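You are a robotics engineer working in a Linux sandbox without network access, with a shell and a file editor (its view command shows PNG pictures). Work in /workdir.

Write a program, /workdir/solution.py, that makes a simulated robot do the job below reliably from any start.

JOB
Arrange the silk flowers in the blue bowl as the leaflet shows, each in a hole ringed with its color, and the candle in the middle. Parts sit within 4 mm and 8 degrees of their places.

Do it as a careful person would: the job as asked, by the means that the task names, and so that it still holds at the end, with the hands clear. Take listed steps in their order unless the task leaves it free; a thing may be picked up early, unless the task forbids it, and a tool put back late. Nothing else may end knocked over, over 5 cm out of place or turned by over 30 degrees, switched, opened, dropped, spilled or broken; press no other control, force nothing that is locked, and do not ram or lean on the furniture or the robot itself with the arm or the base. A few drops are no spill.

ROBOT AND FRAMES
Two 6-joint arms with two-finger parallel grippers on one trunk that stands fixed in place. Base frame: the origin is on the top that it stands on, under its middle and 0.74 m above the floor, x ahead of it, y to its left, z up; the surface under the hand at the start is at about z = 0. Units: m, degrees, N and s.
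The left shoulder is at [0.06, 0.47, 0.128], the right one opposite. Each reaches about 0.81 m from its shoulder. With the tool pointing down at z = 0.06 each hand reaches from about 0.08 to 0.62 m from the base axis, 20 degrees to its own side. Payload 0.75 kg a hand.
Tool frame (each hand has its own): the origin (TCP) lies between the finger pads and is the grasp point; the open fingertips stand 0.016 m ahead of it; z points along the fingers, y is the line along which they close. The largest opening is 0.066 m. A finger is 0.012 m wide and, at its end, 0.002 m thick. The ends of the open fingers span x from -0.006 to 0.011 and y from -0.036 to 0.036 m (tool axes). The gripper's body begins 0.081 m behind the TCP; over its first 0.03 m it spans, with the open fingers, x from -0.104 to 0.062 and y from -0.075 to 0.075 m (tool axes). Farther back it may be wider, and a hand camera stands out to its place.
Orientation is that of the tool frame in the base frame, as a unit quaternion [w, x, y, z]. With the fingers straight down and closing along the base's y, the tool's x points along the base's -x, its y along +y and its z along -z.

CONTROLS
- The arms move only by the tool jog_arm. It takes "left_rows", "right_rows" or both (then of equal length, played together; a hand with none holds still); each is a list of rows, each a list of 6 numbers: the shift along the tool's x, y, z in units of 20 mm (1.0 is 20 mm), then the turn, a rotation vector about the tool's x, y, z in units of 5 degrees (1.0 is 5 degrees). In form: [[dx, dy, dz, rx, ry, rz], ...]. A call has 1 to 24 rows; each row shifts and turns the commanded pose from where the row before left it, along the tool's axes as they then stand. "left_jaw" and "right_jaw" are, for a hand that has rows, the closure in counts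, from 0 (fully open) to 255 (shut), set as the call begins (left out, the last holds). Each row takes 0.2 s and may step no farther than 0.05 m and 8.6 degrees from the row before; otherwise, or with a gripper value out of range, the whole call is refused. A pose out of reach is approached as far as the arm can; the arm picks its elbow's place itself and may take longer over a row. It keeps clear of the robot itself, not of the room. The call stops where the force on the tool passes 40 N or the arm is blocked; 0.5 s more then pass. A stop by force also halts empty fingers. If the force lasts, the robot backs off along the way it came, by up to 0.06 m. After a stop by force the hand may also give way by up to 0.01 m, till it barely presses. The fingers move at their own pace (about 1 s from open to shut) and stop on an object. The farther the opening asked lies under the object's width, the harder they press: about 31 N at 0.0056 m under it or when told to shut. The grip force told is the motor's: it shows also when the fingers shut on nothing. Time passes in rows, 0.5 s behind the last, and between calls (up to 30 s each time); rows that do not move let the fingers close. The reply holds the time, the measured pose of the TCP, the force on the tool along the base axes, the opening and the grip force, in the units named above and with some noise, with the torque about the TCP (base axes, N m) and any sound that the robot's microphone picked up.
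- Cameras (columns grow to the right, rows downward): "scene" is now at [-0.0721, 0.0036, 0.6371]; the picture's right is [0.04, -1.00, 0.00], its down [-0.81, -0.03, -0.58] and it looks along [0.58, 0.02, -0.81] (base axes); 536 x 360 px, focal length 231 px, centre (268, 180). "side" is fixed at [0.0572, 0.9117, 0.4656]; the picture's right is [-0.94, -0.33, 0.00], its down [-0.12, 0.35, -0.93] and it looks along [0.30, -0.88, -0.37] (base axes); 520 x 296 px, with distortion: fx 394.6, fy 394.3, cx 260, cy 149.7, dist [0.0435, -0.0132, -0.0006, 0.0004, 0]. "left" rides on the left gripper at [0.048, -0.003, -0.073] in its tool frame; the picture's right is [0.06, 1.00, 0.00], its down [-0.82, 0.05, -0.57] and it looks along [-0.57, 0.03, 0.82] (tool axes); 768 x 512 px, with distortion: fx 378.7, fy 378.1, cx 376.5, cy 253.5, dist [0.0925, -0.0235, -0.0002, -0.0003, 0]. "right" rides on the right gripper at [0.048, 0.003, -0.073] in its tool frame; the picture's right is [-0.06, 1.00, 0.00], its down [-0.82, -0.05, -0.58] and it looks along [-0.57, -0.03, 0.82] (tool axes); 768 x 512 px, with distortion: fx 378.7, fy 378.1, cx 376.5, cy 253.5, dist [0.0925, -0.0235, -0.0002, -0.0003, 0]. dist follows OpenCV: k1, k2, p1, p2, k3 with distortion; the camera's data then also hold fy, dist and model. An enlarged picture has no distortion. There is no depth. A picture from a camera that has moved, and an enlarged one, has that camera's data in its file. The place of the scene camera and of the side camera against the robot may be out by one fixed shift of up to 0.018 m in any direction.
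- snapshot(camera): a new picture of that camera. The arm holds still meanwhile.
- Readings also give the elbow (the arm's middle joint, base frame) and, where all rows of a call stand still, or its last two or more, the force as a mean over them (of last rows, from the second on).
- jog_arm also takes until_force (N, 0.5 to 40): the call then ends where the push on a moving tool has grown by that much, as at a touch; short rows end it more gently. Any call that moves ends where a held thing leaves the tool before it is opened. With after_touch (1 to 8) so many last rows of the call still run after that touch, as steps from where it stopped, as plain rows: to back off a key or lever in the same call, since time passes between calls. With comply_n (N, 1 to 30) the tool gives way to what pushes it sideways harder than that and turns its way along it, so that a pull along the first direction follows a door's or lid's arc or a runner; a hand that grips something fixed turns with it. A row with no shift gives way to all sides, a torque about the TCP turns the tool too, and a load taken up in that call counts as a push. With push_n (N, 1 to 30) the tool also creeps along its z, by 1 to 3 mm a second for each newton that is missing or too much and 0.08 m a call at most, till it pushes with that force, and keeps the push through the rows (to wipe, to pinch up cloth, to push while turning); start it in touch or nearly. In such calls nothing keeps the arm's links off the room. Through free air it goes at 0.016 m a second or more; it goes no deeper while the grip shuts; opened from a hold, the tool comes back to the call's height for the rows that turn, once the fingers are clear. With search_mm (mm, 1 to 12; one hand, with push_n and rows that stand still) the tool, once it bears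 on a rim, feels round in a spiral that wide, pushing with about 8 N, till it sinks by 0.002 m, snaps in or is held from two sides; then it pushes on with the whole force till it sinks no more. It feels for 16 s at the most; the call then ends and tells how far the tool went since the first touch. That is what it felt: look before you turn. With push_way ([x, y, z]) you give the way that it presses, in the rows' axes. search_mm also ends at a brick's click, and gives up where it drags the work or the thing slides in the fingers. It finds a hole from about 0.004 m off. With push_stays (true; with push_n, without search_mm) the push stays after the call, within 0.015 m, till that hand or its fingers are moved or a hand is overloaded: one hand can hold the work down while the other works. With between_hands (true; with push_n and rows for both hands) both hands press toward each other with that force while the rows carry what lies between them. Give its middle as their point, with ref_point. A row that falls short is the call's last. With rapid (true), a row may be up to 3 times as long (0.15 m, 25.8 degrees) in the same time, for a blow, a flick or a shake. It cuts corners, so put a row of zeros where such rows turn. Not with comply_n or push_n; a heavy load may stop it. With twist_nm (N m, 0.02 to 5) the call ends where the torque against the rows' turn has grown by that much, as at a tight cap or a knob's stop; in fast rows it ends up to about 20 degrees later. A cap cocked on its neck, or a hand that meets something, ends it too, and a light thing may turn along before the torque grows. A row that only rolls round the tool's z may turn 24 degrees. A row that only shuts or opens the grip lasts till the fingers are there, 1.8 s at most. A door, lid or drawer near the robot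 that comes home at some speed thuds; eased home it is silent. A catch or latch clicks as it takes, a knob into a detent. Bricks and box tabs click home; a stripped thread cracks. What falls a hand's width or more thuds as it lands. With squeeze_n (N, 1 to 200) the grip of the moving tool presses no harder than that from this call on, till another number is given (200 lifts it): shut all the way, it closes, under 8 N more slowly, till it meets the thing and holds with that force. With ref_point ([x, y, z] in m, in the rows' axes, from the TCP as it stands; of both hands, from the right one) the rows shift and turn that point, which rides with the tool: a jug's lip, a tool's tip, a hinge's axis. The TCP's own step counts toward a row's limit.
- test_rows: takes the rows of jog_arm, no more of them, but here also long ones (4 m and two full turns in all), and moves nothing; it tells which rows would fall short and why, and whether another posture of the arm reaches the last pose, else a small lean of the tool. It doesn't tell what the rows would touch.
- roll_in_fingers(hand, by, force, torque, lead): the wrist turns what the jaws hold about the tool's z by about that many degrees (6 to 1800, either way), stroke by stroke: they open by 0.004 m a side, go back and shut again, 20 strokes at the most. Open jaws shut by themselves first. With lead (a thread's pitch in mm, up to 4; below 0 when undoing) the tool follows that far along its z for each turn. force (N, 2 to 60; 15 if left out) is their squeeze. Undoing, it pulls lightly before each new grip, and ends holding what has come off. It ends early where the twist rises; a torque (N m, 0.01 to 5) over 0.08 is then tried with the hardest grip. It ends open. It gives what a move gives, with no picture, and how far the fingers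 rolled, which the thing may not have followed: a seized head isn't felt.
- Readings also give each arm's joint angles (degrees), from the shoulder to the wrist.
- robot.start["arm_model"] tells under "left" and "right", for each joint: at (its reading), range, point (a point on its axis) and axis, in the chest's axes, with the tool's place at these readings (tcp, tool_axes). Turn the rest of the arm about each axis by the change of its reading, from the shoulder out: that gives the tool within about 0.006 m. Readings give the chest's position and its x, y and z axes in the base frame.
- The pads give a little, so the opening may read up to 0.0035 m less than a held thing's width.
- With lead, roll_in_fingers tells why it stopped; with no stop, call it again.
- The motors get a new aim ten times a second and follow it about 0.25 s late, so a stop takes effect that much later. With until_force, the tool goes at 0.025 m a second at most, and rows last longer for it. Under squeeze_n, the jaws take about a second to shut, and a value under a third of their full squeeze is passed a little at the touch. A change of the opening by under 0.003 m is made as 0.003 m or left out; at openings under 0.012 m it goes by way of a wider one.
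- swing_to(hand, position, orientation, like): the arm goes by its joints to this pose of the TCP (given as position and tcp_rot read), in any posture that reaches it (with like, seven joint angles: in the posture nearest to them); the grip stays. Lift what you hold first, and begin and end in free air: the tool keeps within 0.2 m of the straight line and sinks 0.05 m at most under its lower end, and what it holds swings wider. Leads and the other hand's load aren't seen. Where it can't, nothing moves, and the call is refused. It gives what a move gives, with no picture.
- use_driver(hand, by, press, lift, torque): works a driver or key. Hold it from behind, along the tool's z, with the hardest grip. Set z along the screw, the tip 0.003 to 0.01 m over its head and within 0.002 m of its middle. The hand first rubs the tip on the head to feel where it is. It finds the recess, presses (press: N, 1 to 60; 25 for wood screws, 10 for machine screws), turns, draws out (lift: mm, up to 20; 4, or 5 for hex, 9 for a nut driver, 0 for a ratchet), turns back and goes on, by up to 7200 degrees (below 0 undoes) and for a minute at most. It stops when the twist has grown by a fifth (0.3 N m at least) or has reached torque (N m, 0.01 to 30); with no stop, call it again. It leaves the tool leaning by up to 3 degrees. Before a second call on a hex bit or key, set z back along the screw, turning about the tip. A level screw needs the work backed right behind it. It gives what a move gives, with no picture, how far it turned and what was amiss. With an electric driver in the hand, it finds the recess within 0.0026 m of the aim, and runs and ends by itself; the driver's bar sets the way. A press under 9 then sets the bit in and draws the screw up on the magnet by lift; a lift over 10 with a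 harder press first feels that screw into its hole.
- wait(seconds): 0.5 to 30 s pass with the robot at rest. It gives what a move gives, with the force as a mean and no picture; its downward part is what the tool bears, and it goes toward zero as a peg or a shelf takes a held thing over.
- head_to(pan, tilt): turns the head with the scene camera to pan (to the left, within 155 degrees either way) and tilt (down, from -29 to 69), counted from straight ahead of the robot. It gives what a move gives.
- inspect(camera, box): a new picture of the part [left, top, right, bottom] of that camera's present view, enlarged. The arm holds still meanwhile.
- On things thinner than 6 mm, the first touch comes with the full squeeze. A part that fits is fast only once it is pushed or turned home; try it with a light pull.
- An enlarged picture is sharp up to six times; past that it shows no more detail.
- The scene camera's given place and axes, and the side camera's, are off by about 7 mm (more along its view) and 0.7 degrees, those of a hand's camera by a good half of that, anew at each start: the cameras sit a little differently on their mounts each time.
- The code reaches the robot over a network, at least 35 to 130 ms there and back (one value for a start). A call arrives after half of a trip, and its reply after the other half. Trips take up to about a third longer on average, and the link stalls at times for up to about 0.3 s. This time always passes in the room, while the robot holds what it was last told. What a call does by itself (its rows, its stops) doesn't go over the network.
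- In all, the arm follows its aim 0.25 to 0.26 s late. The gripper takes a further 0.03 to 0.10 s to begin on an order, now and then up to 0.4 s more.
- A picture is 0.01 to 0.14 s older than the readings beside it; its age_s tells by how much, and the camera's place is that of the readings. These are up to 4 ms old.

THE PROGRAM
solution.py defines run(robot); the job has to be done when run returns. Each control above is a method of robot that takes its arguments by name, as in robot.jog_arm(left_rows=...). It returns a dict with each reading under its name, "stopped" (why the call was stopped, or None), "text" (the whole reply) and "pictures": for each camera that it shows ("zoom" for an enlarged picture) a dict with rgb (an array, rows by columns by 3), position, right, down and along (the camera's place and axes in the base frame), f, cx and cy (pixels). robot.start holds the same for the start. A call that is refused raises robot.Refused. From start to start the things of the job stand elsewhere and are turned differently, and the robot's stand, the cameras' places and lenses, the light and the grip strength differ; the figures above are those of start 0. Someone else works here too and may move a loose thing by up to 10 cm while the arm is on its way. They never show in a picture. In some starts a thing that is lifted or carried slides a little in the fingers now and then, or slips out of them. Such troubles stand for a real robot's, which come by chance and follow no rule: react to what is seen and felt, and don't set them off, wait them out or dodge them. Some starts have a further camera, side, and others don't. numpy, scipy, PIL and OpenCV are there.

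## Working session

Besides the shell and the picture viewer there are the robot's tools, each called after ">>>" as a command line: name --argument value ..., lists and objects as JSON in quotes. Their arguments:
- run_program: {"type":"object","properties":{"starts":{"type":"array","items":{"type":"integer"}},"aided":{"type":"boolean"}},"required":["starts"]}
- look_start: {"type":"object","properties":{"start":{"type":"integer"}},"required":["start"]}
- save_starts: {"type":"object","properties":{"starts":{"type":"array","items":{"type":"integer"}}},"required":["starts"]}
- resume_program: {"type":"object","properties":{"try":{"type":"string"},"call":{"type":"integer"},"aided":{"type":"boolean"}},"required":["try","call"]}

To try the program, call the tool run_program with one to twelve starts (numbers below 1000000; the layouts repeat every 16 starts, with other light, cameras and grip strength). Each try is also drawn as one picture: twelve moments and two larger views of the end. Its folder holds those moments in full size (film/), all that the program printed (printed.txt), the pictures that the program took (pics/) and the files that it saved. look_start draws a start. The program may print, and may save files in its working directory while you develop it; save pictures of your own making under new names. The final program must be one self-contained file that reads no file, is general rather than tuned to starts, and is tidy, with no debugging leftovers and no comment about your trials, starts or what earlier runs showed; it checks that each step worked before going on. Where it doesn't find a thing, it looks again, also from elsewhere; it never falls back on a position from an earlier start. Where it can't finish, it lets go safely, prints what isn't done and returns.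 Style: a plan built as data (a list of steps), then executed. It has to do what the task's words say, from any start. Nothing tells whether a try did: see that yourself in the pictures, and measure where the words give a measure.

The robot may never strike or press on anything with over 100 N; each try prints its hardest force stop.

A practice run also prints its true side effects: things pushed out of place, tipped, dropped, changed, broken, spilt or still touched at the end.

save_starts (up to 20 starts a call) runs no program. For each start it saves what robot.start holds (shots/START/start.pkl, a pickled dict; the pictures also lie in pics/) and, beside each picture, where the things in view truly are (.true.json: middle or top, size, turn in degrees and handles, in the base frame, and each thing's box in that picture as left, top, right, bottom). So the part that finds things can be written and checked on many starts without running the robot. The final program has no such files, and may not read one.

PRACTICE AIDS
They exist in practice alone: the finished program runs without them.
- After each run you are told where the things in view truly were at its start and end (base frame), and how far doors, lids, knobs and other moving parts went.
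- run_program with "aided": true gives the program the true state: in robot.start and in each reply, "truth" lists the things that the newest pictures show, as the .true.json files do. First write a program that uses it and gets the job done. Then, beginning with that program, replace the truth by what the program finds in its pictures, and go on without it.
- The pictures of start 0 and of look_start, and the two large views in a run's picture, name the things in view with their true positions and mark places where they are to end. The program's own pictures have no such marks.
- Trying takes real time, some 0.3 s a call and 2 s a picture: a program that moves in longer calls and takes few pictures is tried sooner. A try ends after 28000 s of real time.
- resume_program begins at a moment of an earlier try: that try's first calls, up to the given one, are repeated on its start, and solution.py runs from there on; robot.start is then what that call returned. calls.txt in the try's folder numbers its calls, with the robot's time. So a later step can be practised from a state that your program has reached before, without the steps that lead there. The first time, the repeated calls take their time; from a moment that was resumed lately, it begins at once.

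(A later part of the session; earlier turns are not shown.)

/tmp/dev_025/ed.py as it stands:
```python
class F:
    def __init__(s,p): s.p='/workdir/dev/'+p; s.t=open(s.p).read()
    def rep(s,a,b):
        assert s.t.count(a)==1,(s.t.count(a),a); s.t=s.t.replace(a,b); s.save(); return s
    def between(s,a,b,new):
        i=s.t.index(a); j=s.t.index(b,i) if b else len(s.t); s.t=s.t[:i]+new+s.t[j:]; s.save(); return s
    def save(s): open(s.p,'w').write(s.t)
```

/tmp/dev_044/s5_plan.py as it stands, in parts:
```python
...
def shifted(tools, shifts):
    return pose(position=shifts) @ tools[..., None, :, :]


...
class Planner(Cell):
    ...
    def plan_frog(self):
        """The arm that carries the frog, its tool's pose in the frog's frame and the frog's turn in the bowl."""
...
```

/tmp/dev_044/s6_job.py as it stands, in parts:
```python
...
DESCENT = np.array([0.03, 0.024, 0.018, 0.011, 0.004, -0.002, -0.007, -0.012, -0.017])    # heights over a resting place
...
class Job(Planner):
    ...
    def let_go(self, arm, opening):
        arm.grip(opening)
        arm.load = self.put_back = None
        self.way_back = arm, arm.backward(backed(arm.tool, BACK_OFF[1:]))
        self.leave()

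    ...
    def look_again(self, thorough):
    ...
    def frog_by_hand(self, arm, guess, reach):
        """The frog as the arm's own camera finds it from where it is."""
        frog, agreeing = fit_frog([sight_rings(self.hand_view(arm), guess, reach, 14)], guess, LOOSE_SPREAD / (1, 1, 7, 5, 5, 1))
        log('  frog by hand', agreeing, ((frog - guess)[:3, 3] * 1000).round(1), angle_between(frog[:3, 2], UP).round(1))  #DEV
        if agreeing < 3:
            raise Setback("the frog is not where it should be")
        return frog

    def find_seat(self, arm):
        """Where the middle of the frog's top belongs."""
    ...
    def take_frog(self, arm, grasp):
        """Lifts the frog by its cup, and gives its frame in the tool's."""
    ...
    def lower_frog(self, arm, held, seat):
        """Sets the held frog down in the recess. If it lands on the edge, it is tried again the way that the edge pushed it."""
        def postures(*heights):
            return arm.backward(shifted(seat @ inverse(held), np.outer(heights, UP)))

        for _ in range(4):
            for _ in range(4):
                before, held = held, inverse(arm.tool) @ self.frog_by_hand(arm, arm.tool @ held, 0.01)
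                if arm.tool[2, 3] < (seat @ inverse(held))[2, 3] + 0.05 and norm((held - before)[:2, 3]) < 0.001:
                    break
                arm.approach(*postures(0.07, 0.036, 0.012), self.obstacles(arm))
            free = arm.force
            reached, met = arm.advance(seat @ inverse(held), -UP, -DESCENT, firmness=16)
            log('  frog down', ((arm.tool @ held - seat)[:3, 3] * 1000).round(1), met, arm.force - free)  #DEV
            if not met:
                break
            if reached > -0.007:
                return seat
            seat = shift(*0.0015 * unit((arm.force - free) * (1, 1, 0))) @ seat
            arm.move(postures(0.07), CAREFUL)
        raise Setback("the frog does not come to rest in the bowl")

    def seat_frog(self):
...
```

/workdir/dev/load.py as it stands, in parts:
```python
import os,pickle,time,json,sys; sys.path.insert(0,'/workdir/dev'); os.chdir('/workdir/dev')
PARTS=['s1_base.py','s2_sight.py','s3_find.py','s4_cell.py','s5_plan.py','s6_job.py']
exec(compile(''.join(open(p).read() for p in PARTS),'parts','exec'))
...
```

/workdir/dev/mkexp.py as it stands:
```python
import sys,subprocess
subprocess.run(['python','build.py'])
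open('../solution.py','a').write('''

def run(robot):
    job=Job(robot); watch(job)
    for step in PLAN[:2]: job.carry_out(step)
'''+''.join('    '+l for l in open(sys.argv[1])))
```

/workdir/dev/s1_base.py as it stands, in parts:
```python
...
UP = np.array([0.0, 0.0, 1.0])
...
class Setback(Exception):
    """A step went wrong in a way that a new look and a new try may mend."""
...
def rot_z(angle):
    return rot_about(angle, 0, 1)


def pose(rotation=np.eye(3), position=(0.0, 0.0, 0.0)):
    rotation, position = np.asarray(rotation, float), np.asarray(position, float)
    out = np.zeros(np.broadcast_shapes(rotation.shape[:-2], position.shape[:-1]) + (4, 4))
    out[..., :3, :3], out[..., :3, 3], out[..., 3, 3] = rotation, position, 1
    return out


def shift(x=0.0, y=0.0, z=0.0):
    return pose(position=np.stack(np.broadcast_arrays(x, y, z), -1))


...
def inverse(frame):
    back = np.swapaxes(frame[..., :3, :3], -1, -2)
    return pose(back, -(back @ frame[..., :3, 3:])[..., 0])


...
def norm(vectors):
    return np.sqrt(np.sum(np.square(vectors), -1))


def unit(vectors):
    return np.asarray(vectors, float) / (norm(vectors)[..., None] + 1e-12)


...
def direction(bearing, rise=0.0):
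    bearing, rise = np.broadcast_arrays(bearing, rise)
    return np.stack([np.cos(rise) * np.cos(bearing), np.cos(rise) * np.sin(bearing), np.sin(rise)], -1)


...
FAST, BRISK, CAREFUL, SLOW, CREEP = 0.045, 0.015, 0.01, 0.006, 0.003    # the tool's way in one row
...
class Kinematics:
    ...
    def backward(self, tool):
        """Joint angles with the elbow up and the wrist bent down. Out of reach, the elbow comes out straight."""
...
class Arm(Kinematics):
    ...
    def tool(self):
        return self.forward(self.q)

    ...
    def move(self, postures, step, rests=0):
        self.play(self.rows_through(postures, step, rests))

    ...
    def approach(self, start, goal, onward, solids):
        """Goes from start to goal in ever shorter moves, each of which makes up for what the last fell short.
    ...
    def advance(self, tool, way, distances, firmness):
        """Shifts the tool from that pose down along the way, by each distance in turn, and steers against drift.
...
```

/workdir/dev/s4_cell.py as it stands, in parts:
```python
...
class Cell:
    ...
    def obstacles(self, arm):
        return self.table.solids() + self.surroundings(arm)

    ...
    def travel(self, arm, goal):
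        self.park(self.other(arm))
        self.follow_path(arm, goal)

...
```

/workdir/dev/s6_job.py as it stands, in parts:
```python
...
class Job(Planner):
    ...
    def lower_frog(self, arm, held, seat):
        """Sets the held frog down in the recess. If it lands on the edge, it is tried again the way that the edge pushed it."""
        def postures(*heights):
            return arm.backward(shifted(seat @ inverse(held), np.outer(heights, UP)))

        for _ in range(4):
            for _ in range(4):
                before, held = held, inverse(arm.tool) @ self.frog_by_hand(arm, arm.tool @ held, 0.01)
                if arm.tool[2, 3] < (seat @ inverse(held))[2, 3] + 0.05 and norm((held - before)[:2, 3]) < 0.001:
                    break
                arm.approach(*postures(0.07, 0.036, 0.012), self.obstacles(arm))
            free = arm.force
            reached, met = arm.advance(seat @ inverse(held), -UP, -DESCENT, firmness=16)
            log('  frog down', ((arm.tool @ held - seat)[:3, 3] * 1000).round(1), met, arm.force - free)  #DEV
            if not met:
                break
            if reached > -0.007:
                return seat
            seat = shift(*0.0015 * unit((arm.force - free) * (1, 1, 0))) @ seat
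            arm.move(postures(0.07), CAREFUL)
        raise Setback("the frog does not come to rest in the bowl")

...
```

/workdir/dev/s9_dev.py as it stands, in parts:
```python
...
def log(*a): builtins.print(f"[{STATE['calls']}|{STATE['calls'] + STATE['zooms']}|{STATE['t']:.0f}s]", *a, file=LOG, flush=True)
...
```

```bash
cd /workdir/runs; for s in 192 162 145 152; do echo == $s; grep -h "EXP\|recess" 050_start$s/dev.txt | sed 's/^\[[^]]*\] //'; done
```

```text
== 192
  recess [0.4227 0.1454 0.067 ] 0.98874855
EXP [0. 0.] reached -2 tilt0 [ 0.2 -0.4] tilt read [-0.5  0.5] tilt seen [ 0.3 -0.2] pos [ 0.6 -0.9  1.6] force [-2.   0.  16.1]
EXP [-3.2  3.2] reached -15 tilt0 [-2.4  1.7] tilt read [-1.7  1.6] tilt seen [nan nan] pos [nan nan nan] force [ 5.4 -4.8 14.3]
EXP [-0.  -4.5] reached -14 tilt0 [-0.1  0.4] tilt read [ 0.2 -0.4] tilt seen [-0.2  5.3] pos [-0.6 -0.7 11.1] force [-4.5  6.3 15.3]
EXP [3.2 3.2] reached -1 tilt0 [-3.6  2.8] tilt read [-0.5  0.5] tilt seen [ 0.4 -0.4] pos [ 1.9 -0.   0.5] force [ 0.4 -3.4 13.8]
EXP [-4.5  0. ] reached -20 tilt0 [ 0.2 -0.2] tilt read [-1.2  0.8] tilt seen [0.1 0.2] pos [-1.6  1.3 20.7] force [ 4.7 -2.3 13.8]
EXP [ 3.2 -3.2] reached -19 tilt0 [ 2.  -1.7] tilt read [-0.4  0.5] tilt seen [-2.7  2.7] pos [ 1.5 -1.7 18.9] force [-1.6  4.8 11.3]
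EXP [0.  4.5] reached -21 tilt0 [-1.1  1.3] tilt read [-1.   0.5] tilt seen [-0.5 -3.4] pos [ 1.1  0.7 20.7] force [ 2.2 -3.  16.1]
EXP [-3.2 -3.2] reached -23 tilt0 [ 0.9 -0.8] tilt read [-0.9  0.6] tilt seen [1.8 0.9] pos [-2.5 -3.8 23.2] force [ 3.9 -4.2  9.5]
EXP [ 4.5 -0. ] reached -19 tilt0 [0.1 0. ] tilt read [ 0.  -0.3] tilt seen [-4.6  2.5] pos [ 1.5 -1.  18.7] force [-3.7  1.1 12.9]
EXP [-0.  0.] reached -1 tilt0 [-1.  0.] tilt read [-0.4  0.4] tilt seen [ 0.3 -0.4] pos [ 1.3 -0.2  0.8] force [ 0.3 -1.  15. ]
EXP [ 0.  -4.5] reached -11 tilt0 [-0.   0.2] tilt read [ 0.4 -0.8] tilt seen [-2.7  2.1] pos [-0.3  0.5  9.2] force [-4.5  6.3 15.1]
EXP [3.2 3.2] reached -1 tilt0 [-0.7  4.2] tilt read [-0.3  0.7] tilt seen [ 0.1 -0.4] pos [1.2 0.4 0.5] force [ 0.4 -6.  13.3]
EXP [-4.5  0. ] reached -25 tilt0 [-0.1  0.1] tilt read [-1.1  1. ] tilt seen [-0.1 -0.3] pos [-4.7 -0.8 24.4] force [-2.4  3.4  6.9]
EXP [ 3.2 -3.2] reached -21 tilt0 [ 0.2 -0.3] tilt read [-0.3  0.5] tilt seen [-1.4  2.2] pos [ 2.5 -2.7 20.8] force [-3.8  5.   7.4]
EXP [-0.   4.5] reached -19 tilt0 [-0.5  0.1] tilt read [-1.3  1.4] tilt seen [0.  0.5] pos [ 0.6 -0.5 21.3] force [-2.2 -0.9  9.4]
EXP [-3.2 -3.2] reached -17 tilt0 [ 0.5 -0.4] tilt read [-1.6  1.5] tilt seen [0.7 1.8] pos [ 1.3 -4.1 17.9] force [ 3.8 -1.8  7.3]
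EXP [ 4.5 -0. ] reached -23 tilt0 [ 0.9 -0.9] tilt read [-0.1  0. ] tilt seen [-2.  -2.6] pos [ 2.4  0.6 21.1] force [-0.2 -1.8 10. ]
EXP [-3.2  3.2] reached -19 tilt0 [-0.4 -0.3] tilt read [-1.   1.2] tilt seen [0.3 1.1] pos [-0.   0.5 21.7] force [ 4.7 -5.9 14. ]
== 162
  recess [0.3521 0.0214 0.0702] 0.9543864
EXP [0. 0.] reached -1 tilt0 [-0.1  0.3] tilt read [-0.4  0.4] tilt seen [-0.1  0.1] pos [ 0.4 -0.5  1.1] force [-2.5  3.1 11.4]
EXP [-3.2  3.2] reached -13 tilt0 [-0.3  0.2] tilt read [-1.7  1.8] tilt seen [nan nan] pos [nan nan nan] force [  6.  -10.2  11.9]
EXP [-0.  -4.5] reached -23 tilt0 [ 0.4 -0.5] tilt read [-1.1  0.6] tilt seen [-1.3  1.6] pos [ 3.3 -4.6 23.5] force [-1.2  4.8 12.4]
EXP [3.2 3.2] reached -14 tilt0 [-0.   0.1] tilt read [0.1 0.3] tilt seen [-8.   0.2] pos [-3.7  0.4 14.9] force [-7.8  6.7 17.4]
EXP [-4.5  0. ] reached -2 tilt0 [-1.3 -0.4] tilt read [-0.4  0.6] tilt seen [-0.2  0.2] pos [-1.4  0.4  1.4] force [ 0.   3.4 15.4]
EXP [ 3.2 -3.2] reached -25 tilt0 [-2.8  0.2] tilt read [-0.5  0.8] tilt seen [-0.7  0.8] pos [ 3.7 -4.8 24.7] force [ 0.1  0.7 12.2]
EXP [0.  4.5] reached -1 tilt0 [0.1 0.3] tilt read [-0.6  0.9] tilt seen [-0.1  0.2] pos [-0.8  1.8  1.3] force [ 1.5 -7.4 11.7]
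EXP [-3.2 -3.2] reached -25 tilt0 [-2.5  0.3] tilt read [-0.3  0.8] tilt seen [0.1 0.6] pos [-3.3 -4.4 25. ] force [-5.3  5.2 11.5]
EXP [ 4.5 -0. ] reached -25 tilt0 [-0.2  0. ] tilt read [-0.4  0.9] tilt seen [-1.3  1. ] pos [ 4.1 -1.3 24.5] force [-4.7  2.9  6.9]
EXP [-0.  0.] reached -24 tilt0 [ 0. -0.] tilt read [-0.5  0.6] tilt seen [-0.3  0.6] pos [-0.3  0.8 23.9] force [-2.2  4.3  7.3]
EXP [ 0.  -4.5] reached -25 tilt0 [-0.  -0.2] tilt read [-0.7  1.1] tilt seen [-0.2  1.1] pos [ 0.2 -4.1 24.9] force [-4.   5.3  6.9]
EXP [3.2 3.2] reached -23 tilt0 [ 0.  -0.1] tilt read [-0.3  1. ] tilt seen [-2.2  1. ] pos [ 3.7  3.2 23.4] force [-3.   5.2  6.1]
EXP [-4.5  0. ] reached -24 tilt0 [-0.9 -0. ] tilt read [-0.2  1.1] tilt seen [0.6 1.4] pos [-3.2 -0.7 24.1] force [-3.   5.4  9.9]
EXP [ 3.2 -3.2] reached -25 tilt0 [-0.1  0.3] tilt read [-0.9  1.3] tilt seen [-0.8  1.2] pos [ 4.1 -3.3 24.8] force [-3.5  3.5  8.2]
EXP [-0.   4.5] reached -1 tilt0 [0.  0.3] tilt read [-0.4  0.7] tilt seen [0.  0.2] pos [0.2 4.4 1.4] force [-4.   1.9  9.7]
EXP [-3.2 -3.2] reached -25 tilt0 [0.  0.1] tilt read [-0.7  1.1] tilt seen [0.3 1.1] pos [-3.  -2.4 24.7] force [-2.4  4.4  7.2]
EXP [ 4.5 -0. ] reached -24 tilt0 [-0.2 -0.1] tilt read [-0.5  0.9] tilt seen [-1.8  0.9] pos [ 5.5  1.  24.1] force [-3.9  5.6 10. ]
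EXP [-3.2  3.2] reached -1 tilt0 [-0.8  0.2] tilt read [0.  0.1] tilt seen [-0.3 -0.1] pos [-1.9  2.9  1.1] force [-2.6  4.  15.3]
== 145
  recess [0.2397 0.1618 0.0701] 0.93877906
EXP [0. 0.] reached -11 tilt0 [-0.2  0. ] tilt read [-0.5  0.2] tilt seen [6.8 3.8] pos [ 3.9  2.  11.1] force [ 1.7  4.7 18.7]
EXP [-3.2  3.2] reached -20 tilt0 [-0.2  0.2] tilt read [-0.6  0.9] tilt seen [5.1 1. ] pos [-2.8  0.4 20.6] force [ 0.9  1.7 16.2]
EXP [-0.  -4.5] reached -22 tilt0 [0.3 0.5] tilt read [-0.7  0.2] tilt seen [0.3 3.1] pos [-0.2 -3.8 22.5] force [-4.1  8.  18.7]
EXP [3.2 3.2] reached -11 tilt0 [0.8 0.3] tilt read [0.2 0.6] tilt seen [-3.6 -4.4] pos [-1.9 -1.4 10.9] force [-2.5 -1.1 15.2]
EXP [-4.5  0. ] reached -18 tilt0 [-1.  -0.6] tilt read [-0.6  0.4] tilt seen [5.6 2.7] pos [-0.   1.6 18.6] force [ 1.9  3.3 14.1]
EXP [ 3.2 -3.2] reached -25 tilt0 [1.6 2.7] tilt read [-0.5  0.3] tilt seen [0.1 0.5] pos [ 3.8 -4.6 24.9] force [-2.7  3.3 13.9]
EXP [0.  4.5] reached -1 tilt0 [0.1 0. ] tilt read [-0.2  0.5] tilt seen [0.3 0.3] pos [-0.7  2.4  1. ] force [-0.5 -1.  17.7]
EXP [-3.2 -3.2] reached -25 tilt0 [0.6 0.3] tilt read [-0.6 -0.1] tilt seen [0.2 0.3] pos [-2.  -3.6 25.1] force [-1.2  2.1 15.8]
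EXP [ 4.5 -0. ] reached -25 tilt0 [0.1 0.3] tilt read [-0.3  0.1] tilt seen [0.1 0.4] pos [ 4.3 -1.2 25.1] force [-1.7  0.5 15.1]
EXP [-0.  0.] reached -25 tilt0 [0.1 0.4] tilt read [-0.6  0.2] tilt seen [-0.   0.7] pos [ 0.9 -0.5 24.9] force [-3.   2.2 14.5]
EXP [ 0.  -4.5] reached -25 tilt0 [0.3 0.1] tilt read [-0.4  0.2] tilt seen [0.2 0.6] pos [-0.8 -5.7 25. ] force [-1.   1.8 15.6]
EXP [3.2 3.2] reached -24 tilt0 [ 0.3 -0. ] tilt read [-0.6 -0.2] tilt seen [-0.5  0.5] pos [ 3.2  3.1 24.7] force [-3.6  3.3 15.3]
EXP [-4.5  0. ] reached -24 tilt0 [0.1 0. ] tilt read [-0.2  0.3] tilt seen [0.5 1. ] pos [-3.2 -0.7 24.6] force [-2.4  2.  11.6]
EXP [ 3.2 -3.2] reached -25 tilt0 [0.2 0.2] tilt read [-0.5 -0. ] tilt seen [0.1 0.4] pos [ 4.7 -3.4 25.2] force [-2.1  3.2 15.2]
EXP [-0.   4.5] reached -1 tilt0 [-0.  0.] tilt read [ 0.2 -0.1] tilt seen [0.3 0.2] pos [-1.   4.8  1.2] force [-5.3  0.6 18.1]
EXP [-3.2 -3.2] reached -25 tilt0 [-0.   0.2] tilt read [-0.4  0.3] tilt seen [0.2 1. ] pos [-2.5 -3.  24.9] force [-2.8  1.9 16.7]
EXP [ 4.5 -0. ] reached -25 tilt0 [-0.  -0.1] tilt read [-0.3  0.1] tilt seen [0.  0.4] pos [ 5.1 -0.9 25.2] force [-3.5  1.4 17. ]
EXP [-3.2  3.2] reached -1 tilt0 [ 0.1 -0.1] tilt read [-0.1 -0.2] tilt seen [0.3 0.2] pos [-2.3  4.5  1.4] force [-1.8  5.7 17. ]
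== 152
  recess [0.233  0.1426 0.069 ] 0.92214495
EXP [0. 0.] reached -1 tilt0 [-0.2 -0.4] tilt read [0.  0.2] tilt seen [-0.1 -0.1] pos [ 0.  -0.   0.4] force [-2.7  4.5 18.4]
EXP [-3.2  3.2] reached -14 tilt0 [0.  0.1] tilt read [-1.1  1.7] tilt seen [0.3 0.6] pos [ 2.6  0.2 17.4] force [ 3.  -1.5 15.6]
EXP [-0.  -4.5] reached -23 tilt0 [1.  0.4] tilt read [-0.3  0.2] tilt seen [-0.6  0.7] pos [ 0.5 -4.3 23.5] force [-0.4  5.7 13.8]
EXP [3.2 3.2] reached -18 tilt0 [-0.3 -0. ] tilt read [0.3 0.8] tilt seen [-5.6 -2.5] pos [ 0.4  0.5 18.2] force [-5.4  1.6 14.6]
EXP [-4.5  0. ] reached -12 tilt0 [-2.9 -1.3] tilt read [-0.7  0.4] tilt seen [9.4 5. ] pos [ 3.   2.2 11.9] force [ 0.5  6.7 17.9]
EXP [ 3.2 -3.2] reached -24 tilt0 [1.  0.4] tilt read [-0.7  0.4] tilt seen [-0.7  0.4] pos [ 5.1 -3.4 23.7] force [-1.7  3.1 13.8]
EXP [0.  4.5] reached -11 tilt0 [ 0.1 -0.1] tilt read [-0.3  1.6] tilt seen [-7.7 -2.8] pos [-2.8 -0.6 10.8] force [-5.4  0.9 19.3]
EXP [-3.2 -3.2] reached -23 tilt0 [-0.7 -2. ] tilt read [-0.3  1.1] tilt seen [0.8 1.4] pos [-3.1 -4.3 23.1] force [-1.7  4.8 12.2]
EXP [ 4.5 -0. ] reached -24 tilt0 [0.3 0.1] tilt read [-0.1  0.4] tilt seen [-0.8  0.1] pos [ 5.9  0.5 23.8] force [-0.2  3.4 13.7]
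EXP [-0.  0.] reached -19 tilt0 [-0.1  0.1] tilt read [-0.3  0.6] tilt seen [-3.  -0.2] pos [ 2.5 -0.5 18.6] force [-4.   5.4 12.6]
EXP [ 0.  -4.5] reached -24 tilt0 [-0.8 -0.6] tilt read [-0.2  0.3] tilt seen [-0.2  0.3] pos [ 1.6 -4.3 23.9] force [-1.6  3.7 14.5]
EXP [3.2 3.2] reached -20 tilt0 [0.  0.1] tilt read [0.2 0.6] tilt seen [-3.  -1.2] pos [ 1.6  2.  19.8] force [-4.4  3.4 14.5]
EXP [-4.5  0. ] reached 0 tilt0 [-1.2 -0.7] tilt read [-0.6  0.1] tilt seen [-0.2 -0.2] pos [-1.4  0.9  0.4] force [ 3.6  3.2 17.6]
EXP [ 3.2 -3.2] reached -24 tilt0 [-0.1 -0.2] tilt read [0.1 0.4] tilt seen [-0.4  0.5] pos [ 3.7 -3.6 24. ] force [-0.7  2.5 13.5]
EXP [-0.   4.5] reached 0 tilt0 [-0.2  0.2] tilt read [0.  0.7] tilt seen [ 0. -0.] pos [-0.   2.3  0.5] force [-0.4 -1.4 14.5]
EXP [-3.2 -3.2] reached -24 tilt0 [0.6 0.4] tilt read [-0.1  0.3] tilt seen [-0.1  0.4] pos [-0.7 -4.4 24.2] force [-1.4  3.4 14.4]
EXP [ 4.5 -0. ] reached -24 tilt0 [-0.1 -0.2] tilt read [-0.1  0.6] tilt seen [-0.4  0.4] pos [ 5.2 -0.7 24.1] force [ 0.7  3.1 13.7]
EXP [-3.2  3.2] reached 0 tilt0 [-0.3  0. ] tilt read [-0.2  0.2] tilt seen [-0.  -0.1] pos [-1.8  3.9  0.3] force [ 0.   6.2 18.2]
```

```bash
cd /workdir/dev; cat > /tmp/e.py <<'E'
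from ed import F
f=F('s6_job.py')
f.rep('''If it lands on the edge, it is tried again the way that the edge pushed it."""''','''If it lands on the edge, it is tried again toward the side that tipped down."""''')
f.rep('''            free = arm.force
''','')
f.rep("met, arm.force - free)  #DEV","met)  #DEV")
f.rep('''            seat = shift(*0.0015 * unit((arm.force - free) * (1, 1, 0))) @ seat
''','''            tipping = (self.frog_by_hand(arm, arm.tool @ held, 0.015) - arm.tool @ held)[:3, 2] * (1, 1, 0)
            log('  tipping', np.degrees(tipping).round(1))  #DEV
            seat = shift(*0.002 * unit(tipping)) @ seat
''')
E
PYTHONPATH=. python /tmp/e.py
cat > /tmp/snip.py <<'E'
table=job.table
arm, grasp, turn = job.plan_frog()
seat0 = pose(rot_z(turn), job.find_seat(arm))
held = job.take_frog(arm, grasp)
over = arm.backward(shift(z=0.085) @ seat0 @ inverse(held))
job.travel(arm, over)
for k in range(9):
    off = direction(np.radians(135*k))*(0.004 if k%9 else 0)
    log('EXP', (off[:2]*1000).round(1))
    try:
        got=job.lower_frog(arm, held, shift(*off) @ seat0)
        f=job.frog_by_hand(arm,got,0.01); held=inverse(arm.tool)@f
        log('EXP ok', ((f-seat0)[:2,3]*1000).round(1)); seat0=pose(seat0[:3,:3],np.r_[f[:2,3],seat0[2,3]])
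    except Setback as e:
        log('EXP', e); 
        if arm.opening<0.01: break
    arm.move(arm.backward(shifted(seat0 @ inverse(held), [0.04*UP,0.08*UP])), CAREFUL)
E
python mkexp.py /tmp/snip.py
```

```text
2279 lines
```

>>> run_program --starts '[192,162,145,152]' --aided true

```text
start 192: the program ran to its end; ended at 238 s after 160 calls; force stops 0; side effects: sf frog is still touched; picture: runs/051_start192/film.png
truly, at the start (base frame, m): footed bowl middle [0.421, 0.144, 0.036], turned -83.0 degrees; flower frog middle [0.254, 0.382, 0.027], turned -116.0 degrees; white silk chrysanthemum middle [0.331, -0.287, 0.016], turned -130.0 degrees; red silk rose middle [0.256, -0.058, 0.013], turned -177.0 degrees; white silk chrysanthemum middle [0.519, 0.317, 0.016], turned -89.0 degrees; red silk rose middle [0.125, 0.104, 0.013], turned -104.0 degrees; white silk chrysanthemum middle [0.424, 0.289, 0.016], turned -112.0 degrees; red silk rose middle [0.504, -0.25, 0.013], turned 39.0 degrees; yellow silk tulip middle [0.521, -0.104, 0.011], turned -178.0 degrees; yellow silk tulip middle [0.418, -0.296, 0.011], turned 93.0 degrees; yellow silk tulip middle [0.234, -0.248, 0.011], turned -156.0 degrees; taper candle middle [0.434, 0.517, 0.102], turned -83.0 degrees; stem holder middle [0.31, -0.13, 0.018], turned -90.0 degrees; stem holder middle [0.42, -0.13, 0.018], turned -90.0 degrees; centerpiece leaflet middle [0.673, 0.18, 0.133], turned -87.0 degrees; stem holder middle [0.442, 0.45, 0.018], turned -83.0 degrees
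truly, at the end (base frame, m): footed bowl middle [0.42, 0.145, 0.036], turned -83.0 degrees; flower frog middle [0.422, 0.146, 0.153], turned -16.0 degrees; white silk chrysanthemum middle [0.331, -0.287, 0.016], turned -130.0 degrees; red silk rose middle [0.256, -0.058, 0.013], turned -177.0 degrees; white silk chrysanthemum middle [0.519, 0.317, 0.016], turned -89.0 degrees; red silk rose middle [0.125, 0.104, 0.013], turned -104.0 degrees; white silk chrysanthemum middle [0.424, 0.289, 0.016], turned -112.0 degrees; red silk rose middle [0.504, -0.25, 0.013], turned 39.0 degrees; yellow silk tulip middle [0.521, -0.104, 0.011], turned -178.0 degrees; yellow silk tulip middle [0.418, -0.296, 0.011], turned 93.0 degrees; yellow silk tulip middle [0.234, -0.248, 0.011], turned -156.0 degrees; taper candle middle [0.434, 0.517, 0.102], turned -83.0 degrees; centerpiece leaflet middle [0.673, 0.18, 0.133], turned -87.0 degrees; stem holder middle [0.42, -0.13, 0.018], turned -90.0 degrees; stem holder middle [0.31, -0.13, 0.018], turned -90.0 degrees; stem holder middle [0.442, 0.45, 0.018], turned -83.0 degrees

start 162: the program ran to its end; ended at 193 s after 112 calls; force stops 0; side effects: sf frog is still touched; picture: runs/051_start162/film.png
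truly, at the start (base frame, m): footed bowl middle [0.348, 0.023, 0.036], turned -9.0 degrees; flower frog middle [0.269, 0.21, 0.027], turned -96.0 degrees; white silk chrysanthemum middle [0.217, -0.339, 0.016], turned -138.0 degrees; red silk rose middle [0.188, -0.124, 0.017], turned -156.0 degrees; white silk chrysanthemum middle [0.516, 0.356, 0.016], turned -97.0 degrees; red silk rose middle [0.303, -0.433, 0.013], turned 136.0 degrees; white silk chrysanthemum middle [0.305, 0.371, 0.016], turned -55.0 degrees; red silk rose middle [0.528, -0.397, 0.013], turned 101.0 degrees; yellow silk tulip middle [0.197, -0.076, 0.011], turned 126.0 degrees; yellow silk tulip middle [0.601, -0.258, 0.01], turned -153.0 degrees; yellow silk tulip middle [0.574, -0.299, 0.011], turned 24.0 degrees; taper candle middle [0.432, 0.398, 0.102], turned -94.0 degrees; stem holder middle [0.29, -0.255, 0.018], turned -85.0 degrees; stem holder middle [0.42, -0.23, 0.018], turned -90.0 degrees; stem holder middle [0.428, 0.33, 0.018], turned -94.0 degrees; centerpiece leaflet middle [0.67, 0.074, 0.133], turned -93.0 degrees
truly, at the end (base frame, m): footed bowl middle [0.347, 0.022, 0.036], turned -7.0 degrees; flower frog middle [0.344, 0.022, 0.146], turned 7.0 degrees; white silk chrysanthemum middle [0.217, -0.339, 0.016], turned -138.0 degrees; red silk rose middle [0.188, -0.124, 0.017], turned -156.0 degrees; white silk chrysanthemum middle [0.516, 0.356, 0.016], turned -97.0 degrees; red silk rose middle [0.303, -0.433, 0.013], turned 136.0 degrees; white silk chrysanthemum middle [0.305, 0.371, 0.016], turned -55.0 degrees; red silk rose middle [0.528, -0.397, 0.013], turned 101.0 degrees; yellow silk tulip middle [0.197, -0.076, 0.011], turned 126.0 degrees;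 yellow silk tulip middle [0.601, -0.258, 0.01], turned -153.0 degrees; yellow silk tulip middle [0.574, -0.299, 0.011], turned 24.0 degrees; taper candle middle [0.432, 0.398, 0.102], turned -94.0 degrees; stem holder middle [0.42, -0.23, 0.018], turned -90.0 degrees; stem holder middle [0.29, -0.255, 0.018], turned -85.0 degrees; centerpiece leaflet middle [0.67, 0.074, 0.133], turned -93.0 degrees; stem holder middle [0.428, 0.33, 0.018], turned -94.0 degrees

start 145: the program ran to its end; ended at 278 s after 174 calls; force stops 0; side effects: sf frog is still touched; picture: runs/051_start145/film.png
truly, at the start (base frame, m): footed bowl middle [0.237, 0.162, 0.036], turned -18.0 degrees; flower frog middle [0.449, 0.133, 0.027], turned -56.0 degrees; white silk chrysanthemum middle [0.262, -0.283, 0.016], turned 180.0 degrees; red silk rose middle [0.114, -0.081, 0.013], turned -22.0 degrees; white silk chrysanthemum middle [0.326, 0.429, 0.016], turned 54.0 degrees; red silk rose middle [0.472, -0.041, 0.013], turned 45.0 degrees; white silk chrysanthemum middle [0.476, 0.279, 0.016], turned -108.0 degrees; red silk rose middle [0.51, -0.19, 0.013], turned -164.0 degrees; yellow silk tulip middle [0.158, 0.023, 0.011], turned -52.0 degrees; yellow silk tulip middle [0.14, -0.177, 0.011], turned -2.0 degrees; yellow silk tulip middle [0.294, -0.358, 0.01], turned -134.0 degrees; taper candle middle [0.418, 0.442, 0.102], turned -89.0 degrees; stem holder middle [0.232, -0.117, 0.018], turned -100.0 degrees; stem holder middle [0.418, 0.374, 0.018], turned -89.0 degrees; stem holder middle [0.407, -0.214, 0.018], turned -84.0 degrees; centerpiece leaflet middle [0.664, 0.026, 0.133], turned -91.0 degrees
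truly, at the end (base frame, m): footed bowl middle [0.234, 0.161, 0.036], turned -15.0 degrees; flower frog middle [0.233, 0.165, 0.149], turned 16.0 degrees; white silk chrysanthemum middle [0.262, -0.283, 0.016], turned 180.0 degrees; red silk rose middle [0.114, -0.081, 0.013], turned -22.0 degrees; white silk chrysanthemum middle [0.326, 0.429, 0.016], turned 54.0 degrees; red silk rose middle [0.472, -0.041, 0.013], turned 45.0 degrees; white silk chrysanthemum middle [0.476, 0.279, 0.016], turned -108.0 degrees; red silk rose middle [0.51, -0.19, 0.013], turned -164.0 degrees; yellow silk tulip middle [0.158, 0.023, 0.011], turned -52.0 degrees; yellow silk tulip middle [0.14, -0.177, 0.011], turned -2.0 degrees; yellow silk tulip middle [0.294, -0.358, 0.01], turned -134.0 degrees; taper candle middle [0.418, 0.442, 0.102], turned -89.0 degrees; stem holder middle [0.418, 0.374, 0.018], turned -89.0 degrees; stem holder middle [0.232, -0.117, 0.018], turned -100.0 degrees; stem holder middle [0.407, -0.214, 0.018], turned -84.0 degrees

start 152: the program ran to its end; ended at 480 s after 360 calls; force stops 0; side effects: sf frog is still touched; picture: runs/051_start152/film.png
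truly, at the start (base frame, m): footed bowl middle [0.227, 0.144, 0.036], turned -101.0 degrees; flower frog middle [0.257, 0.34, 0.027], turned -97.0 degrees; white silk chrysanthemum middle [0.457, -0.363, 0.016], turned 107.0 degrees; red silk rose middle [0.509, -0.102, 0.013], turned -32.0 degrees; white silk chrysanthemum middle [0.449, 0.466, 0.016], turned -137.0 degrees; red silk rose middle [0.167, -0.01, 0.013], turned -102.0 degrees; white silk chrysanthemum middle [0.385, 0.17, 0.016], turned 80.0 degrees; red silk rose middle [0.28, -0.372, 0.014], turned 123.0 degrees; yellow silk tulip middle [0.462, 0.135, 0.011], turned 168.0 degrees; yellow silk tulip middle [0.525, -0.245, 0.011], turned 162.0 degrees; yellow silk tulip middle [0.38, 0.111, 0.011], turned -44.0 degrees; taper candle middle [0.509, 0.446, 0.102], turned -108.0 degrees; stem holder middle [0.311, -0.147, 0.018], turned -90.0 degrees; stem holder middle [0.42, -0.13, 0.018], turned -90.0 degrees; stem holder middle [0.488, 0.381, 0.018], turned -108.0 degrees; centerpiece leaflet middle [0.666, 0.213, 0.133], turned -91.0 degrees
truly, at the end (base frame, m): footed bowl middle [0.227, 0.144, 0.036], turned -101.0 degrees; flower frog middle [0.228, 0.146, 0.15], turned -120.0 degrees; white silk chrysanthemum middle [0.457, -0.363, 0.016], turned 107.0 degrees; red silk rose middle [0.509, -0.102, 0.013], turned -32.0 degrees; white silk chrysanthemum middle [0.449, 0.466, 0.016], turned -137.0 degrees; red silk rose middle [0.167, -0.01, 0.013], turned -102.0 degrees; white silk chrysanthemum middle [0.385, 0.17, 0.016], turned 80.0 degrees; red silk rose middle [0.28, -0.372, 0.014], turned 123.0 degrees; yellow silk tulip middle [0.462, 0.135, 0.011], turned 168.0 degrees;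 yellow silk tulip middle [0.525, -0.245, 0.011], turned 162.0 degrees; yellow silk tulip middle [0.38, 0.111, 0.011], turned -44.0 degrees; taper candle middle [0.509, 0.446, 0.102], turned -108.0 degrees; stem holder middle [0.311, -0.147, 0.018], turned -90.0 degrees; stem holder middle [0.42, -0.13, 0.018], turned -90.0 degrees; stem holder middle [0.488, 0.381, 0.018], turned -108.0 degrees; centerpiece leaflet middle [0.666, 0.213, 0.133], turned -91.0 degrees
```

```bash
cd /workdir/runs; for s in 192 162 145 152; do echo == $s; grep -h "EXP\|frog down\|tipping" $(ls -d 05*_start$s | tail -1)/dev.txt | sed 's/^\[[^]]*\] //; s/frog down//; s/True//' | tr -d '\n' | sed 's/EXP \[/\n[/g; s/  */ /g'; echo; done
```

```text
== 192

[0. 0.] [ 1.1 -0.4 1.2] EXP ok [ 0.9 -0.8]
[-2.8 2.8] [ 2.4 -1.4 2.5] EXP ok [-0.3 1.3]
[-0. -4.] [1.4 2. 1. ] EXP ok [ 1.1 -2. ]
[2.8 2.8] [-6. -1.2 16.4] tipping [-1.1 -0.5 -0. ] [-2.1 -0.7 13.7] tipping [-2.1 0.1 -0. ] [-2.8 -0.5 10.5] EXP the frog is not where it should be
[-4. 0.]EXP the frog is not where it should be
[ 2.8 -2.8]EXP the frog is not where it should be
[0. 4.]EXP the frog is not where it should be
[-2.8 -2.8]EXP the frog is not where it should be
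[ 4. -0.]EXP the frog is not where it should be
== 162

[0. 0.] [-1.9 1.7 17.6] tipping [-3.3 -1.7 -0. ] [-0.6 2.6 16.3] EXP the frog is not where it should be
[-2.8 2.8]EXP the frog is not where it should be
[-0. -4.]EXP the frog is not where it should be
[2.8 2.8]EXP the frog is not where it should be
[-4. 0.]EXP the frog is not where it should be
[ 2.8 -2.8]EXP the frog is not where it should be
[0. 4.]EXP the frog is not where it should be
[-2.8 -2.8]EXP the frog is not where it should be
[ 4. -0.]EXP the frog is not where it should be
== 145

[0. 0.] [-1.6 -2. 1.1] EXP ok [-1.7 -1.4]
[-2.8 2.8] [ 7. -3.6 12.6] tipping [ 2.8 -2.6 0. ] [ 4.7 -1.4 11.7] tipping [ 4.5 -2.7 -0. ] [-4. 0.8 15.3] tipping [-7.7 3.2 -0. ] [ 0.9 -0.1 0.7] EXP ok [-0.3 1. ]
[-0. -4.] [ 0.6 -0.5 23.4] tipping [-0.3 0.9 -0. ] [-6.2 2. 13.5] EXP the frog is not where it should be
[2.8 2.8]EXP the frog is not where it should be
[-4. 0.]EXP the frog is not where it should be
[ 2.8 -2.8]EXP the frog is not where it should be
[0. 4.]EXP the frog is not where it should be
[-2.8 -2.8]EXP the frog is not where it should be
[ 4. -0.]EXP the frog is not where it should be
== 152

[0. 0.] [1.3 0.1 0.3] EXP ok [ 1. -0.2]
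[-2.8 2.8] [ 5. -5.6 12.3] tipping [ 1.8 0.1 -0. ] [ 3.2 -6.4 11.4] tipping [ 0.3 -0.6 0. ] [ 1. -1. -0.] EXP ok [0.6 0.2]
[-0. -4.] [-0.6 1.2 19.9] tipping [-2.7 4.4 -0. ] [-3. 5.1 12.1] tipping [-3.1 -0.4 -0. ] [ 3.1 -0.7 15.3] tipping [ 0.9 0.5 -0. ] [ 0.8 0.1 15. ] tipping [-0.1 0.1 0. ]EXP the frog does not come to rest in the bowl
[2.8 2.8] [-3.4 -4.5 11.6] tipping [-1.3 -0.8 -0. ] [-2.8 -0.4 10. ] tipping [ 0.2 0.2 -0. ] [-3.2 -2.5 10.2] tipping [ 0.3 0.3 -0. ] [-6. -2.8 8.4] tipping [-0.5 -0.2 0. ]EXP the frog does not come to rest in the bowl
[-4. 0.] [2.9 0.7 9. ] tipping [-0.1 0. -0. ] [5. 1.7 4.5] EXP the frog is not where it should be
[ 2.8 -2.8] [-0.8 -2.8 16.2] tipping [-1.6 -0.4 -0. ] [-0.3 -0.3 15.6] tipping [-0.1 0.1 -0. ] [ 0.1 1.1 14.7] tipping [-0.1 0.2 -0. ] [-0.8 1.1 13.3] tipping [-0.6 0.2 -0. ]EXP the frog does not come to rest in the bowl
[0. 4.] [ 1.4 -4.4 -0.9] EXP ok [-0.2 1.3]
[-2.8 -2.8] [-1.6 5.3 10.2] tipping [-2.1 -0.2 -0. ] [ 4.4 1.7 13.3] tipping [ 0.8 0.6 -0. ] [ 1.3 1. -0.1] EXP ok [-2. -0.8]
[ 4. -0.] [-1.7 -0.3 -0.3] EXP ok [ 1.9 -0.4]
```

```bash
cd /workdir/dev; cat > /tmp/e.py <<'E'
from ed import F
f=F('s6_job.py')
f.between('''    def lower_frog(''','''    def seat_frog(''','''    def lower_frog(self, arm, held, seat):
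        """Sets the held frog down in the recess. If it lands on the edge, it is slid toward the side that tips down."""
        def postures(*heights):
            return arm.backward(shifted(seat @ inverse(held), np.outer(heights, UP)))

        for _ in range(4):
            before, held = held, inverse(arm.tool) @ self.frog_by_hand(arm, arm.tool @ held, 0.01)
            if arm.tool[2, 3] < (seat @ inverse(held))[2, 3] + 0.05 and norm((held - before)[:2, 3]) < 0.001:
                break
            arm.approach(*postures(0.07, 0.036, 0.012), self.obstacles(arm))
        heights, hanging = DESCENT, held
        for _ in range(4):
            reached, met = arm.advance(seat @ inverse(held), -UP, -heights, firmness=14)
            log('  frog down', ((arm.tool @ held - seat)[:3, 3] * 1000).round(1), met)  #DEV
            if not met:
                break
            if reached > -0.007:
                return seat
            hanging = inverse(arm.tool) @ self.frog_by_hand(arm, arm.tool @ hanging, 0.015)
            tipping = (arm.tool @ (hanging - held))[:3, 2] * (1, 1, 0)
            log('  tipping', np.degrees(tipping).round(1))  #DEV
            arm.move(postures(0.002 - reached), CREEP)
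            seat, heights = shift(*0.003 * unit(tipping)) @ seat, DESCENT[DESCENT < -reached]
            arm.move(postures(0.002 - reached), CREEP)
        raise Setback("the frog does not come to rest in the bowl")

''')
E
PYTHONPATH=. python /tmp/e.py
cat > /tmp/snip.py <<'E'
table=job.table
for k in range(9):
    off = direction(np.radians(135*k))*(0.004 if k%9 else 0)
    log('EXP', (off[:2]*1000).round(1))
    try:
        arm, grasp, turn = job.plan_frog()
        seat = pose(rot_z(turn), job.find_seat(arm)+off)
        held = job.take_frog(arm, grasp)
        over = arm.backward(shift(z=0.085) @ seat @ inverse(held))
        job.travel(arm, over)
        job.way_back = arm, [over]
        table.frog = job.lower_frog(arm, held, seat)
        job.let_go(arm, 0.05)
        table.frog = job.frog_by_hand(arm, table.frog, 0.008)
        log('EXP ok', table.frog_seated, ((table.frog-seat)[:2,3]*1000+off[:2]*1000).round(1))
        table.bowl=table.frog[:2,3]
    except Setback as e:
        log('EXP', e); job.look_again(False)
E
python mkexp.py /tmp/snip.py
```

```text
2282 lines
```

>>> run_program --starts '[192,162,145,152]' --aided true

```text
start 192: the program ran to its end; ended at 519 s after 345 calls; force stops 0; side effects: none; picture: runs/052_start192/film.png
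truly, at the start (base frame, m): footed bowl middle [0.421, 0.144, 0.036], turned -83.0 degrees; flower frog middle [0.254, 0.382, 0.027], turned -116.0 degrees; white silk chrysanthemum middle [0.331, -0.287, 0.016], turned -130.0 degrees; red silk rose middle [0.256, -0.058, 0.013], turned -177.0 degrees; white silk chrysanthemum middle [0.519, 0.317, 0.016], turned -89.0 degrees; red silk rose middle [0.125, 0.104, 0.013], turned -104.0 degrees; white silk chrysanthemum middle [0.424, 0.289, 0.016], turned -112.0 degrees; red silk rose middle [0.504, -0.25, 0.013], turned 39.0 degrees; yellow silk tulip middle [0.521, -0.104, 0.011], turned -178.0 degrees; yellow silk tulip middle [0.418, -0.296, 0.011], turned 93.0 degrees; yellow silk tulip middle [0.234, -0.248, 0.011], turned -156.0 degrees; taper candle middle [0.434, 0.517, 0.102], turned -83.0 degrees; stem holder middle [0.31, -0.13, 0.018], turned -90.0 degrees; stem holder middle [0.42, -0.13, 0.018], turned -90.0 degrees; centerpiece leaflet middle [0.673, 0.18, 0.133], turned -87.0 degrees; stem holder middle [0.442, 0.45, 0.018], turned -83.0 degrees
truly, at the end (base frame, m): footed bowl middle [0.418, 0.148, 0.036], turned -82.0 degrees; flower frog middle [0.418, 0.147, 0.074], turned 105.0 degrees; white silk chrysanthemum middle [0.331, -0.287, 0.016], turned -130.0 degrees; red silk rose middle [0.256, -0.058, 0.013], turned -177.0 degrees; white silk chrysanthemum middle [0.519, 0.317, 0.016], turned -89.0 degrees; red silk rose middle [0.125, 0.104, 0.013], turned -104.0 degrees; white silk chrysanthemum middle [0.424, 0.289, 0.016], turned -112.0 degrees; red silk rose middle [0.504, -0.25, 0.013], turned 39.0 degrees; yellow silk tulip middle [0.521, -0.104, 0.011], turned -178.0 degrees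; yellow silk tulip middle [0.418, -0.296, 0.011], turned 93.0 degrees; yellow silk tulip middle [0.234, -0.248, 0.011], turned -156.0 degrees; taper candle middle [0.434, 0.517, 0.102], turned -83.0 degrees; centerpiece leaflet middle [0.673, 0.18, 0.133], turned -87.0 degrees; stem holder middle [0.42, -0.13, 0.018], turned -90.0 degrees; stem holder middle [0.442, 0.45, 0.018], turned -83.0 degrees; stem holder middle [0.31, -0.13, 0.018], turned -90.0 degrees

start 162: the program ran to its end; ended at 824 s after 504 calls; force stops 0; side effects: none; picture: runs/052_start162/film.png
truly, at the start (base frame, m): footed bowl middle [0.348, 0.023, 0.036], turned -9.0 degrees; flower frog middle [0.269, 0.21, 0.027], turned -96.0 degrees; white silk chrysanthemum middle [0.217, -0.339, 0.016], turned -138.0 degrees; red silk rose middle [0.188, -0.124, 0.017], turned -156.0 degrees; white silk chrysanthemum middle [0.516, 0.356, 0.016], turned -97.0 degrees; red silk rose middle [0.303, -0.433, 0.013], turned 136.0 degrees; white silk chrysanthemum middle [0.305, 0.371, 0.016], turned -55.0 degrees; red silk rose middle [0.528, -0.397, 0.013], turned 101.0 degrees; yellow silk tulip middle [0.197, -0.076, 0.011], turned 126.0 degrees; yellow silk tulip middle [0.601, -0.258, 0.01], turned -153.0 degrees; yellow silk tulip middle [0.574, -0.299, 0.011], turned 24.0 degrees; taper candle middle [0.432, 0.398, 0.102], turned -94.0 degrees; stem holder middle [0.29, -0.255, 0.018], turned -85.0 degrees; stem holder middle [0.42, -0.23, 0.018], turned -90.0 degrees; stem holder middle [0.428, 0.33, 0.018], turned -94.0 degrees; centerpiece leaflet middle [0.67, 0.074, 0.133], turned -93.0 degrees
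truly, at the end (base frame, m): footed bowl middle [0.347, 0.024, 0.036], turned -9.0 degrees; flower frog middle [0.278, 0.176, 0.027], turned 90.0 degrees; white silk chrysanthemum middle [0.217, -0.339, 0.016], turned -138.0 degrees; red silk rose middle [0.188, -0.124, 0.017], turned -156.0 degrees; white silk chrysanthemum middle [0.516, 0.356, 0.016], turned -97.0 degrees; red silk rose middle [0.303, -0.433, 0.013], turned 136.0 degrees; white silk chrysanthemum middle [0.305, 0.371, 0.016], turned -55.0 degrees; red silk rose middle [0.528, -0.397, 0.013], turned 101.0 degrees; yellow silk tulip middle [0.197, -0.076, 0.011], turned 126.0 degrees; yellow silk tulip middle [0.601, -0.258, 0.01], turned -153.0 degrees; yellow silk tulip middle [0.574, -0.299, 0.011], turned 24.0 degrees; taper candle middle [0.432, 0.398, 0.102], turned -94.0 degrees

start 145: the program ran to its end; ended at 688 s after 431 calls; force stops 0; side effects: none; picture: runs/052_start145/film.png
truly, at the start (base frame, m): footed bowl middle [0.237, 0.162, 0.036], turned -18.0 degrees; flower frog middle [0.449, 0.133, 0.027], turned -56.0 degrees; white silk chrysanthemum middle [0.262, -0.283, 0.016], turned 180.0 degrees; red silk rose middle [0.114, -0.081, 0.013], turned -22.0 degrees; white silk chrysanthemum middle [0.326, 0.429, 0.016], turned 54.0 degrees; red silk rose middle [0.472, -0.041, 0.013], turned 45.0 degrees; white silk chrysanthemum middle [0.476, 0.279, 0.016], turned -108.0 degrees; red silk rose middle [0.51, -0.19, 0.013], turned -164.0 degrees; yellow silk tulip middle [0.158, 0.023, 0.011], turned -52.0 degrees; yellow silk tulip middle [0.14, -0.177, 0.011], turned -2.0 degrees; yellow silk tulip middle [0.294, -0.358, 0.01], turned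 -134.0 degrees; taper candle middle [0.418, 0.442, 0.102], turned -89.0 degrees; stem holder middle [0.232, -0.117, 0.018], turned -100.0 degrees; stem holder middle [0.418, 0.374, 0.018], turned -89.0 degrees; stem holder middle [0.407, -0.214, 0.018], turned -84.0 degrees; centerpiece leaflet middle [0.664, 0.026, 0.133], turned -91.0 degrees
truly, at the end (base frame, m): footed bowl middle [0.234, 0.166, 0.036], turned -18.0 degrees; flower frog middle [0.234, 0.165, 0.074], turned -104.0 degrees; white silk chrysanthemum middle [0.262, -0.283, 0.016], turned 180.0 degrees; red silk rose middle [0.114, -0.081, 0.013], turned -22.0 degrees; white silk chrysanthemum middle [0.326, 0.429, 0.016], turned 54.0 degrees; red silk rose middle [0.472, -0.041, 0.013], turned 45.0 degrees; white silk chrysanthemum middle [0.476, 0.279, 0.016], turned -108.0 degrees; red silk rose middle [0.51, -0.19, 0.013], turned -164.0 degrees; yellow silk tulip middle [0.158, 0.023, 0.011], turned -52.0 degrees; yellow silk tulip middle [0.14, -0.177, 0.011], turned -2.0 degrees; yellow silk tulip middle [0.294, -0.358, 0.01], turned -134.0 degrees; taper candle middle [0.418, 0.442, 0.102], turned -89.0 degrees; stem holder middle [0.418, 0.374, 0.018], turned -89.0 degrees; stem holder middle [0.232, -0.117, 0.018], turned -100.0 degrees; stem holder middle [0.407, -0.214, 0.018], turned -84.0 degrees; centerpiece leaflet middle [0.664, 0.026, 0.133], turned -91.0 degrees

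start 152: the program ran to its end; ended at 636 s after 400 calls; force stops 0; side effects: none; picture: runs/052_start152/film.png
truly, at the start (base frame, m): footed bowl middle [0.227, 0.144, 0.036], turned -101.0 degrees; flower frog middle [0.257, 0.34, 0.027], turned -97.0 degrees; white silk chrysanthemum middle [0.457, -0.363, 0.016], turned 107.0 degrees; red silk rose middle [0.509, -0.102, 0.013], turned -32.0 degrees; white silk chrysanthemum middle [0.449, 0.466, 0.016], turned -137.0 degrees; red silk rose middle [0.167, -0.01, 0.013], turned -102.0 degrees; white silk chrysanthemum middle [0.385, 0.17, 0.016], turned 80.0 degrees; red silk rose middle [0.28, -0.372, 0.014], turned 123.0 degrees; yellow silk tulip middle [0.462, 0.135, 0.011], turned 168.0 degrees; yellow silk tulip middle [0.525, -0.245, 0.011], turned 162.0 degrees; yellow silk tulip middle [0.38, 0.111, 0.011], turned -44.0 degrees; taper candle middle [0.509, 0.446, 0.102], turned -108.0 degrees; stem holder middle [0.311, -0.147, 0.018], turned -90.0 degrees; stem holder middle [0.42, -0.13, 0.018], turned -90.0 degrees; stem holder middle [0.488, 0.381, 0.018], turned -108.0 degrees; centerpiece leaflet middle [0.666, 0.213, 0.133], turned -91.0 degrees
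truly, at the end (base frame, m): footed bowl middle [0.227, 0.145, 0.036], turned -101.0 degrees; flower frog middle [0.226, 0.145, 0.074], turned 120.0 degrees; white silk chrysanthemum middle [0.457, -0.363, 0.016], turned 107.0 degrees; red silk rose middle [0.509, -0.102, 0.013], turned -32.0 degrees; white silk chrysanthemum middle [0.449, 0.466, 0.016], turned -137.0 degrees; red silk rose middle [0.167, -0.01, 0.013], turned -102.0 degrees; white silk chrysanthemum middle [0.385, 0.17, 0.016], turned 80.0 degrees; red silk rose middle [0.28, -0.372, 0.014], turned 123.0 degrees; yellow silk tulip middle [0.462, 0.135, 0.011], turned 168.0 degrees; yellow silk tulip middle [0.525, -0.245, 0.011], turned 162.0 degrees; yellow silk tulip middle [0.38, 0.111, 0.011], turned -44.0 degrees; taper candle middle [0.509, 0.446, 0.102], turned -108.0 degrees; stem holder middle [0.311, -0.147, 0.018], turned -90.0 degrees; stem holder middle [0.42, -0.13, 0.018], turned -90.0 degrees; stem holder middle [0.488, 0.381, 0.018], turned -108.0 degrees; centerpiece leaflet middle [0.666, 0.213, 0.133], turned -91.0 degrees
```

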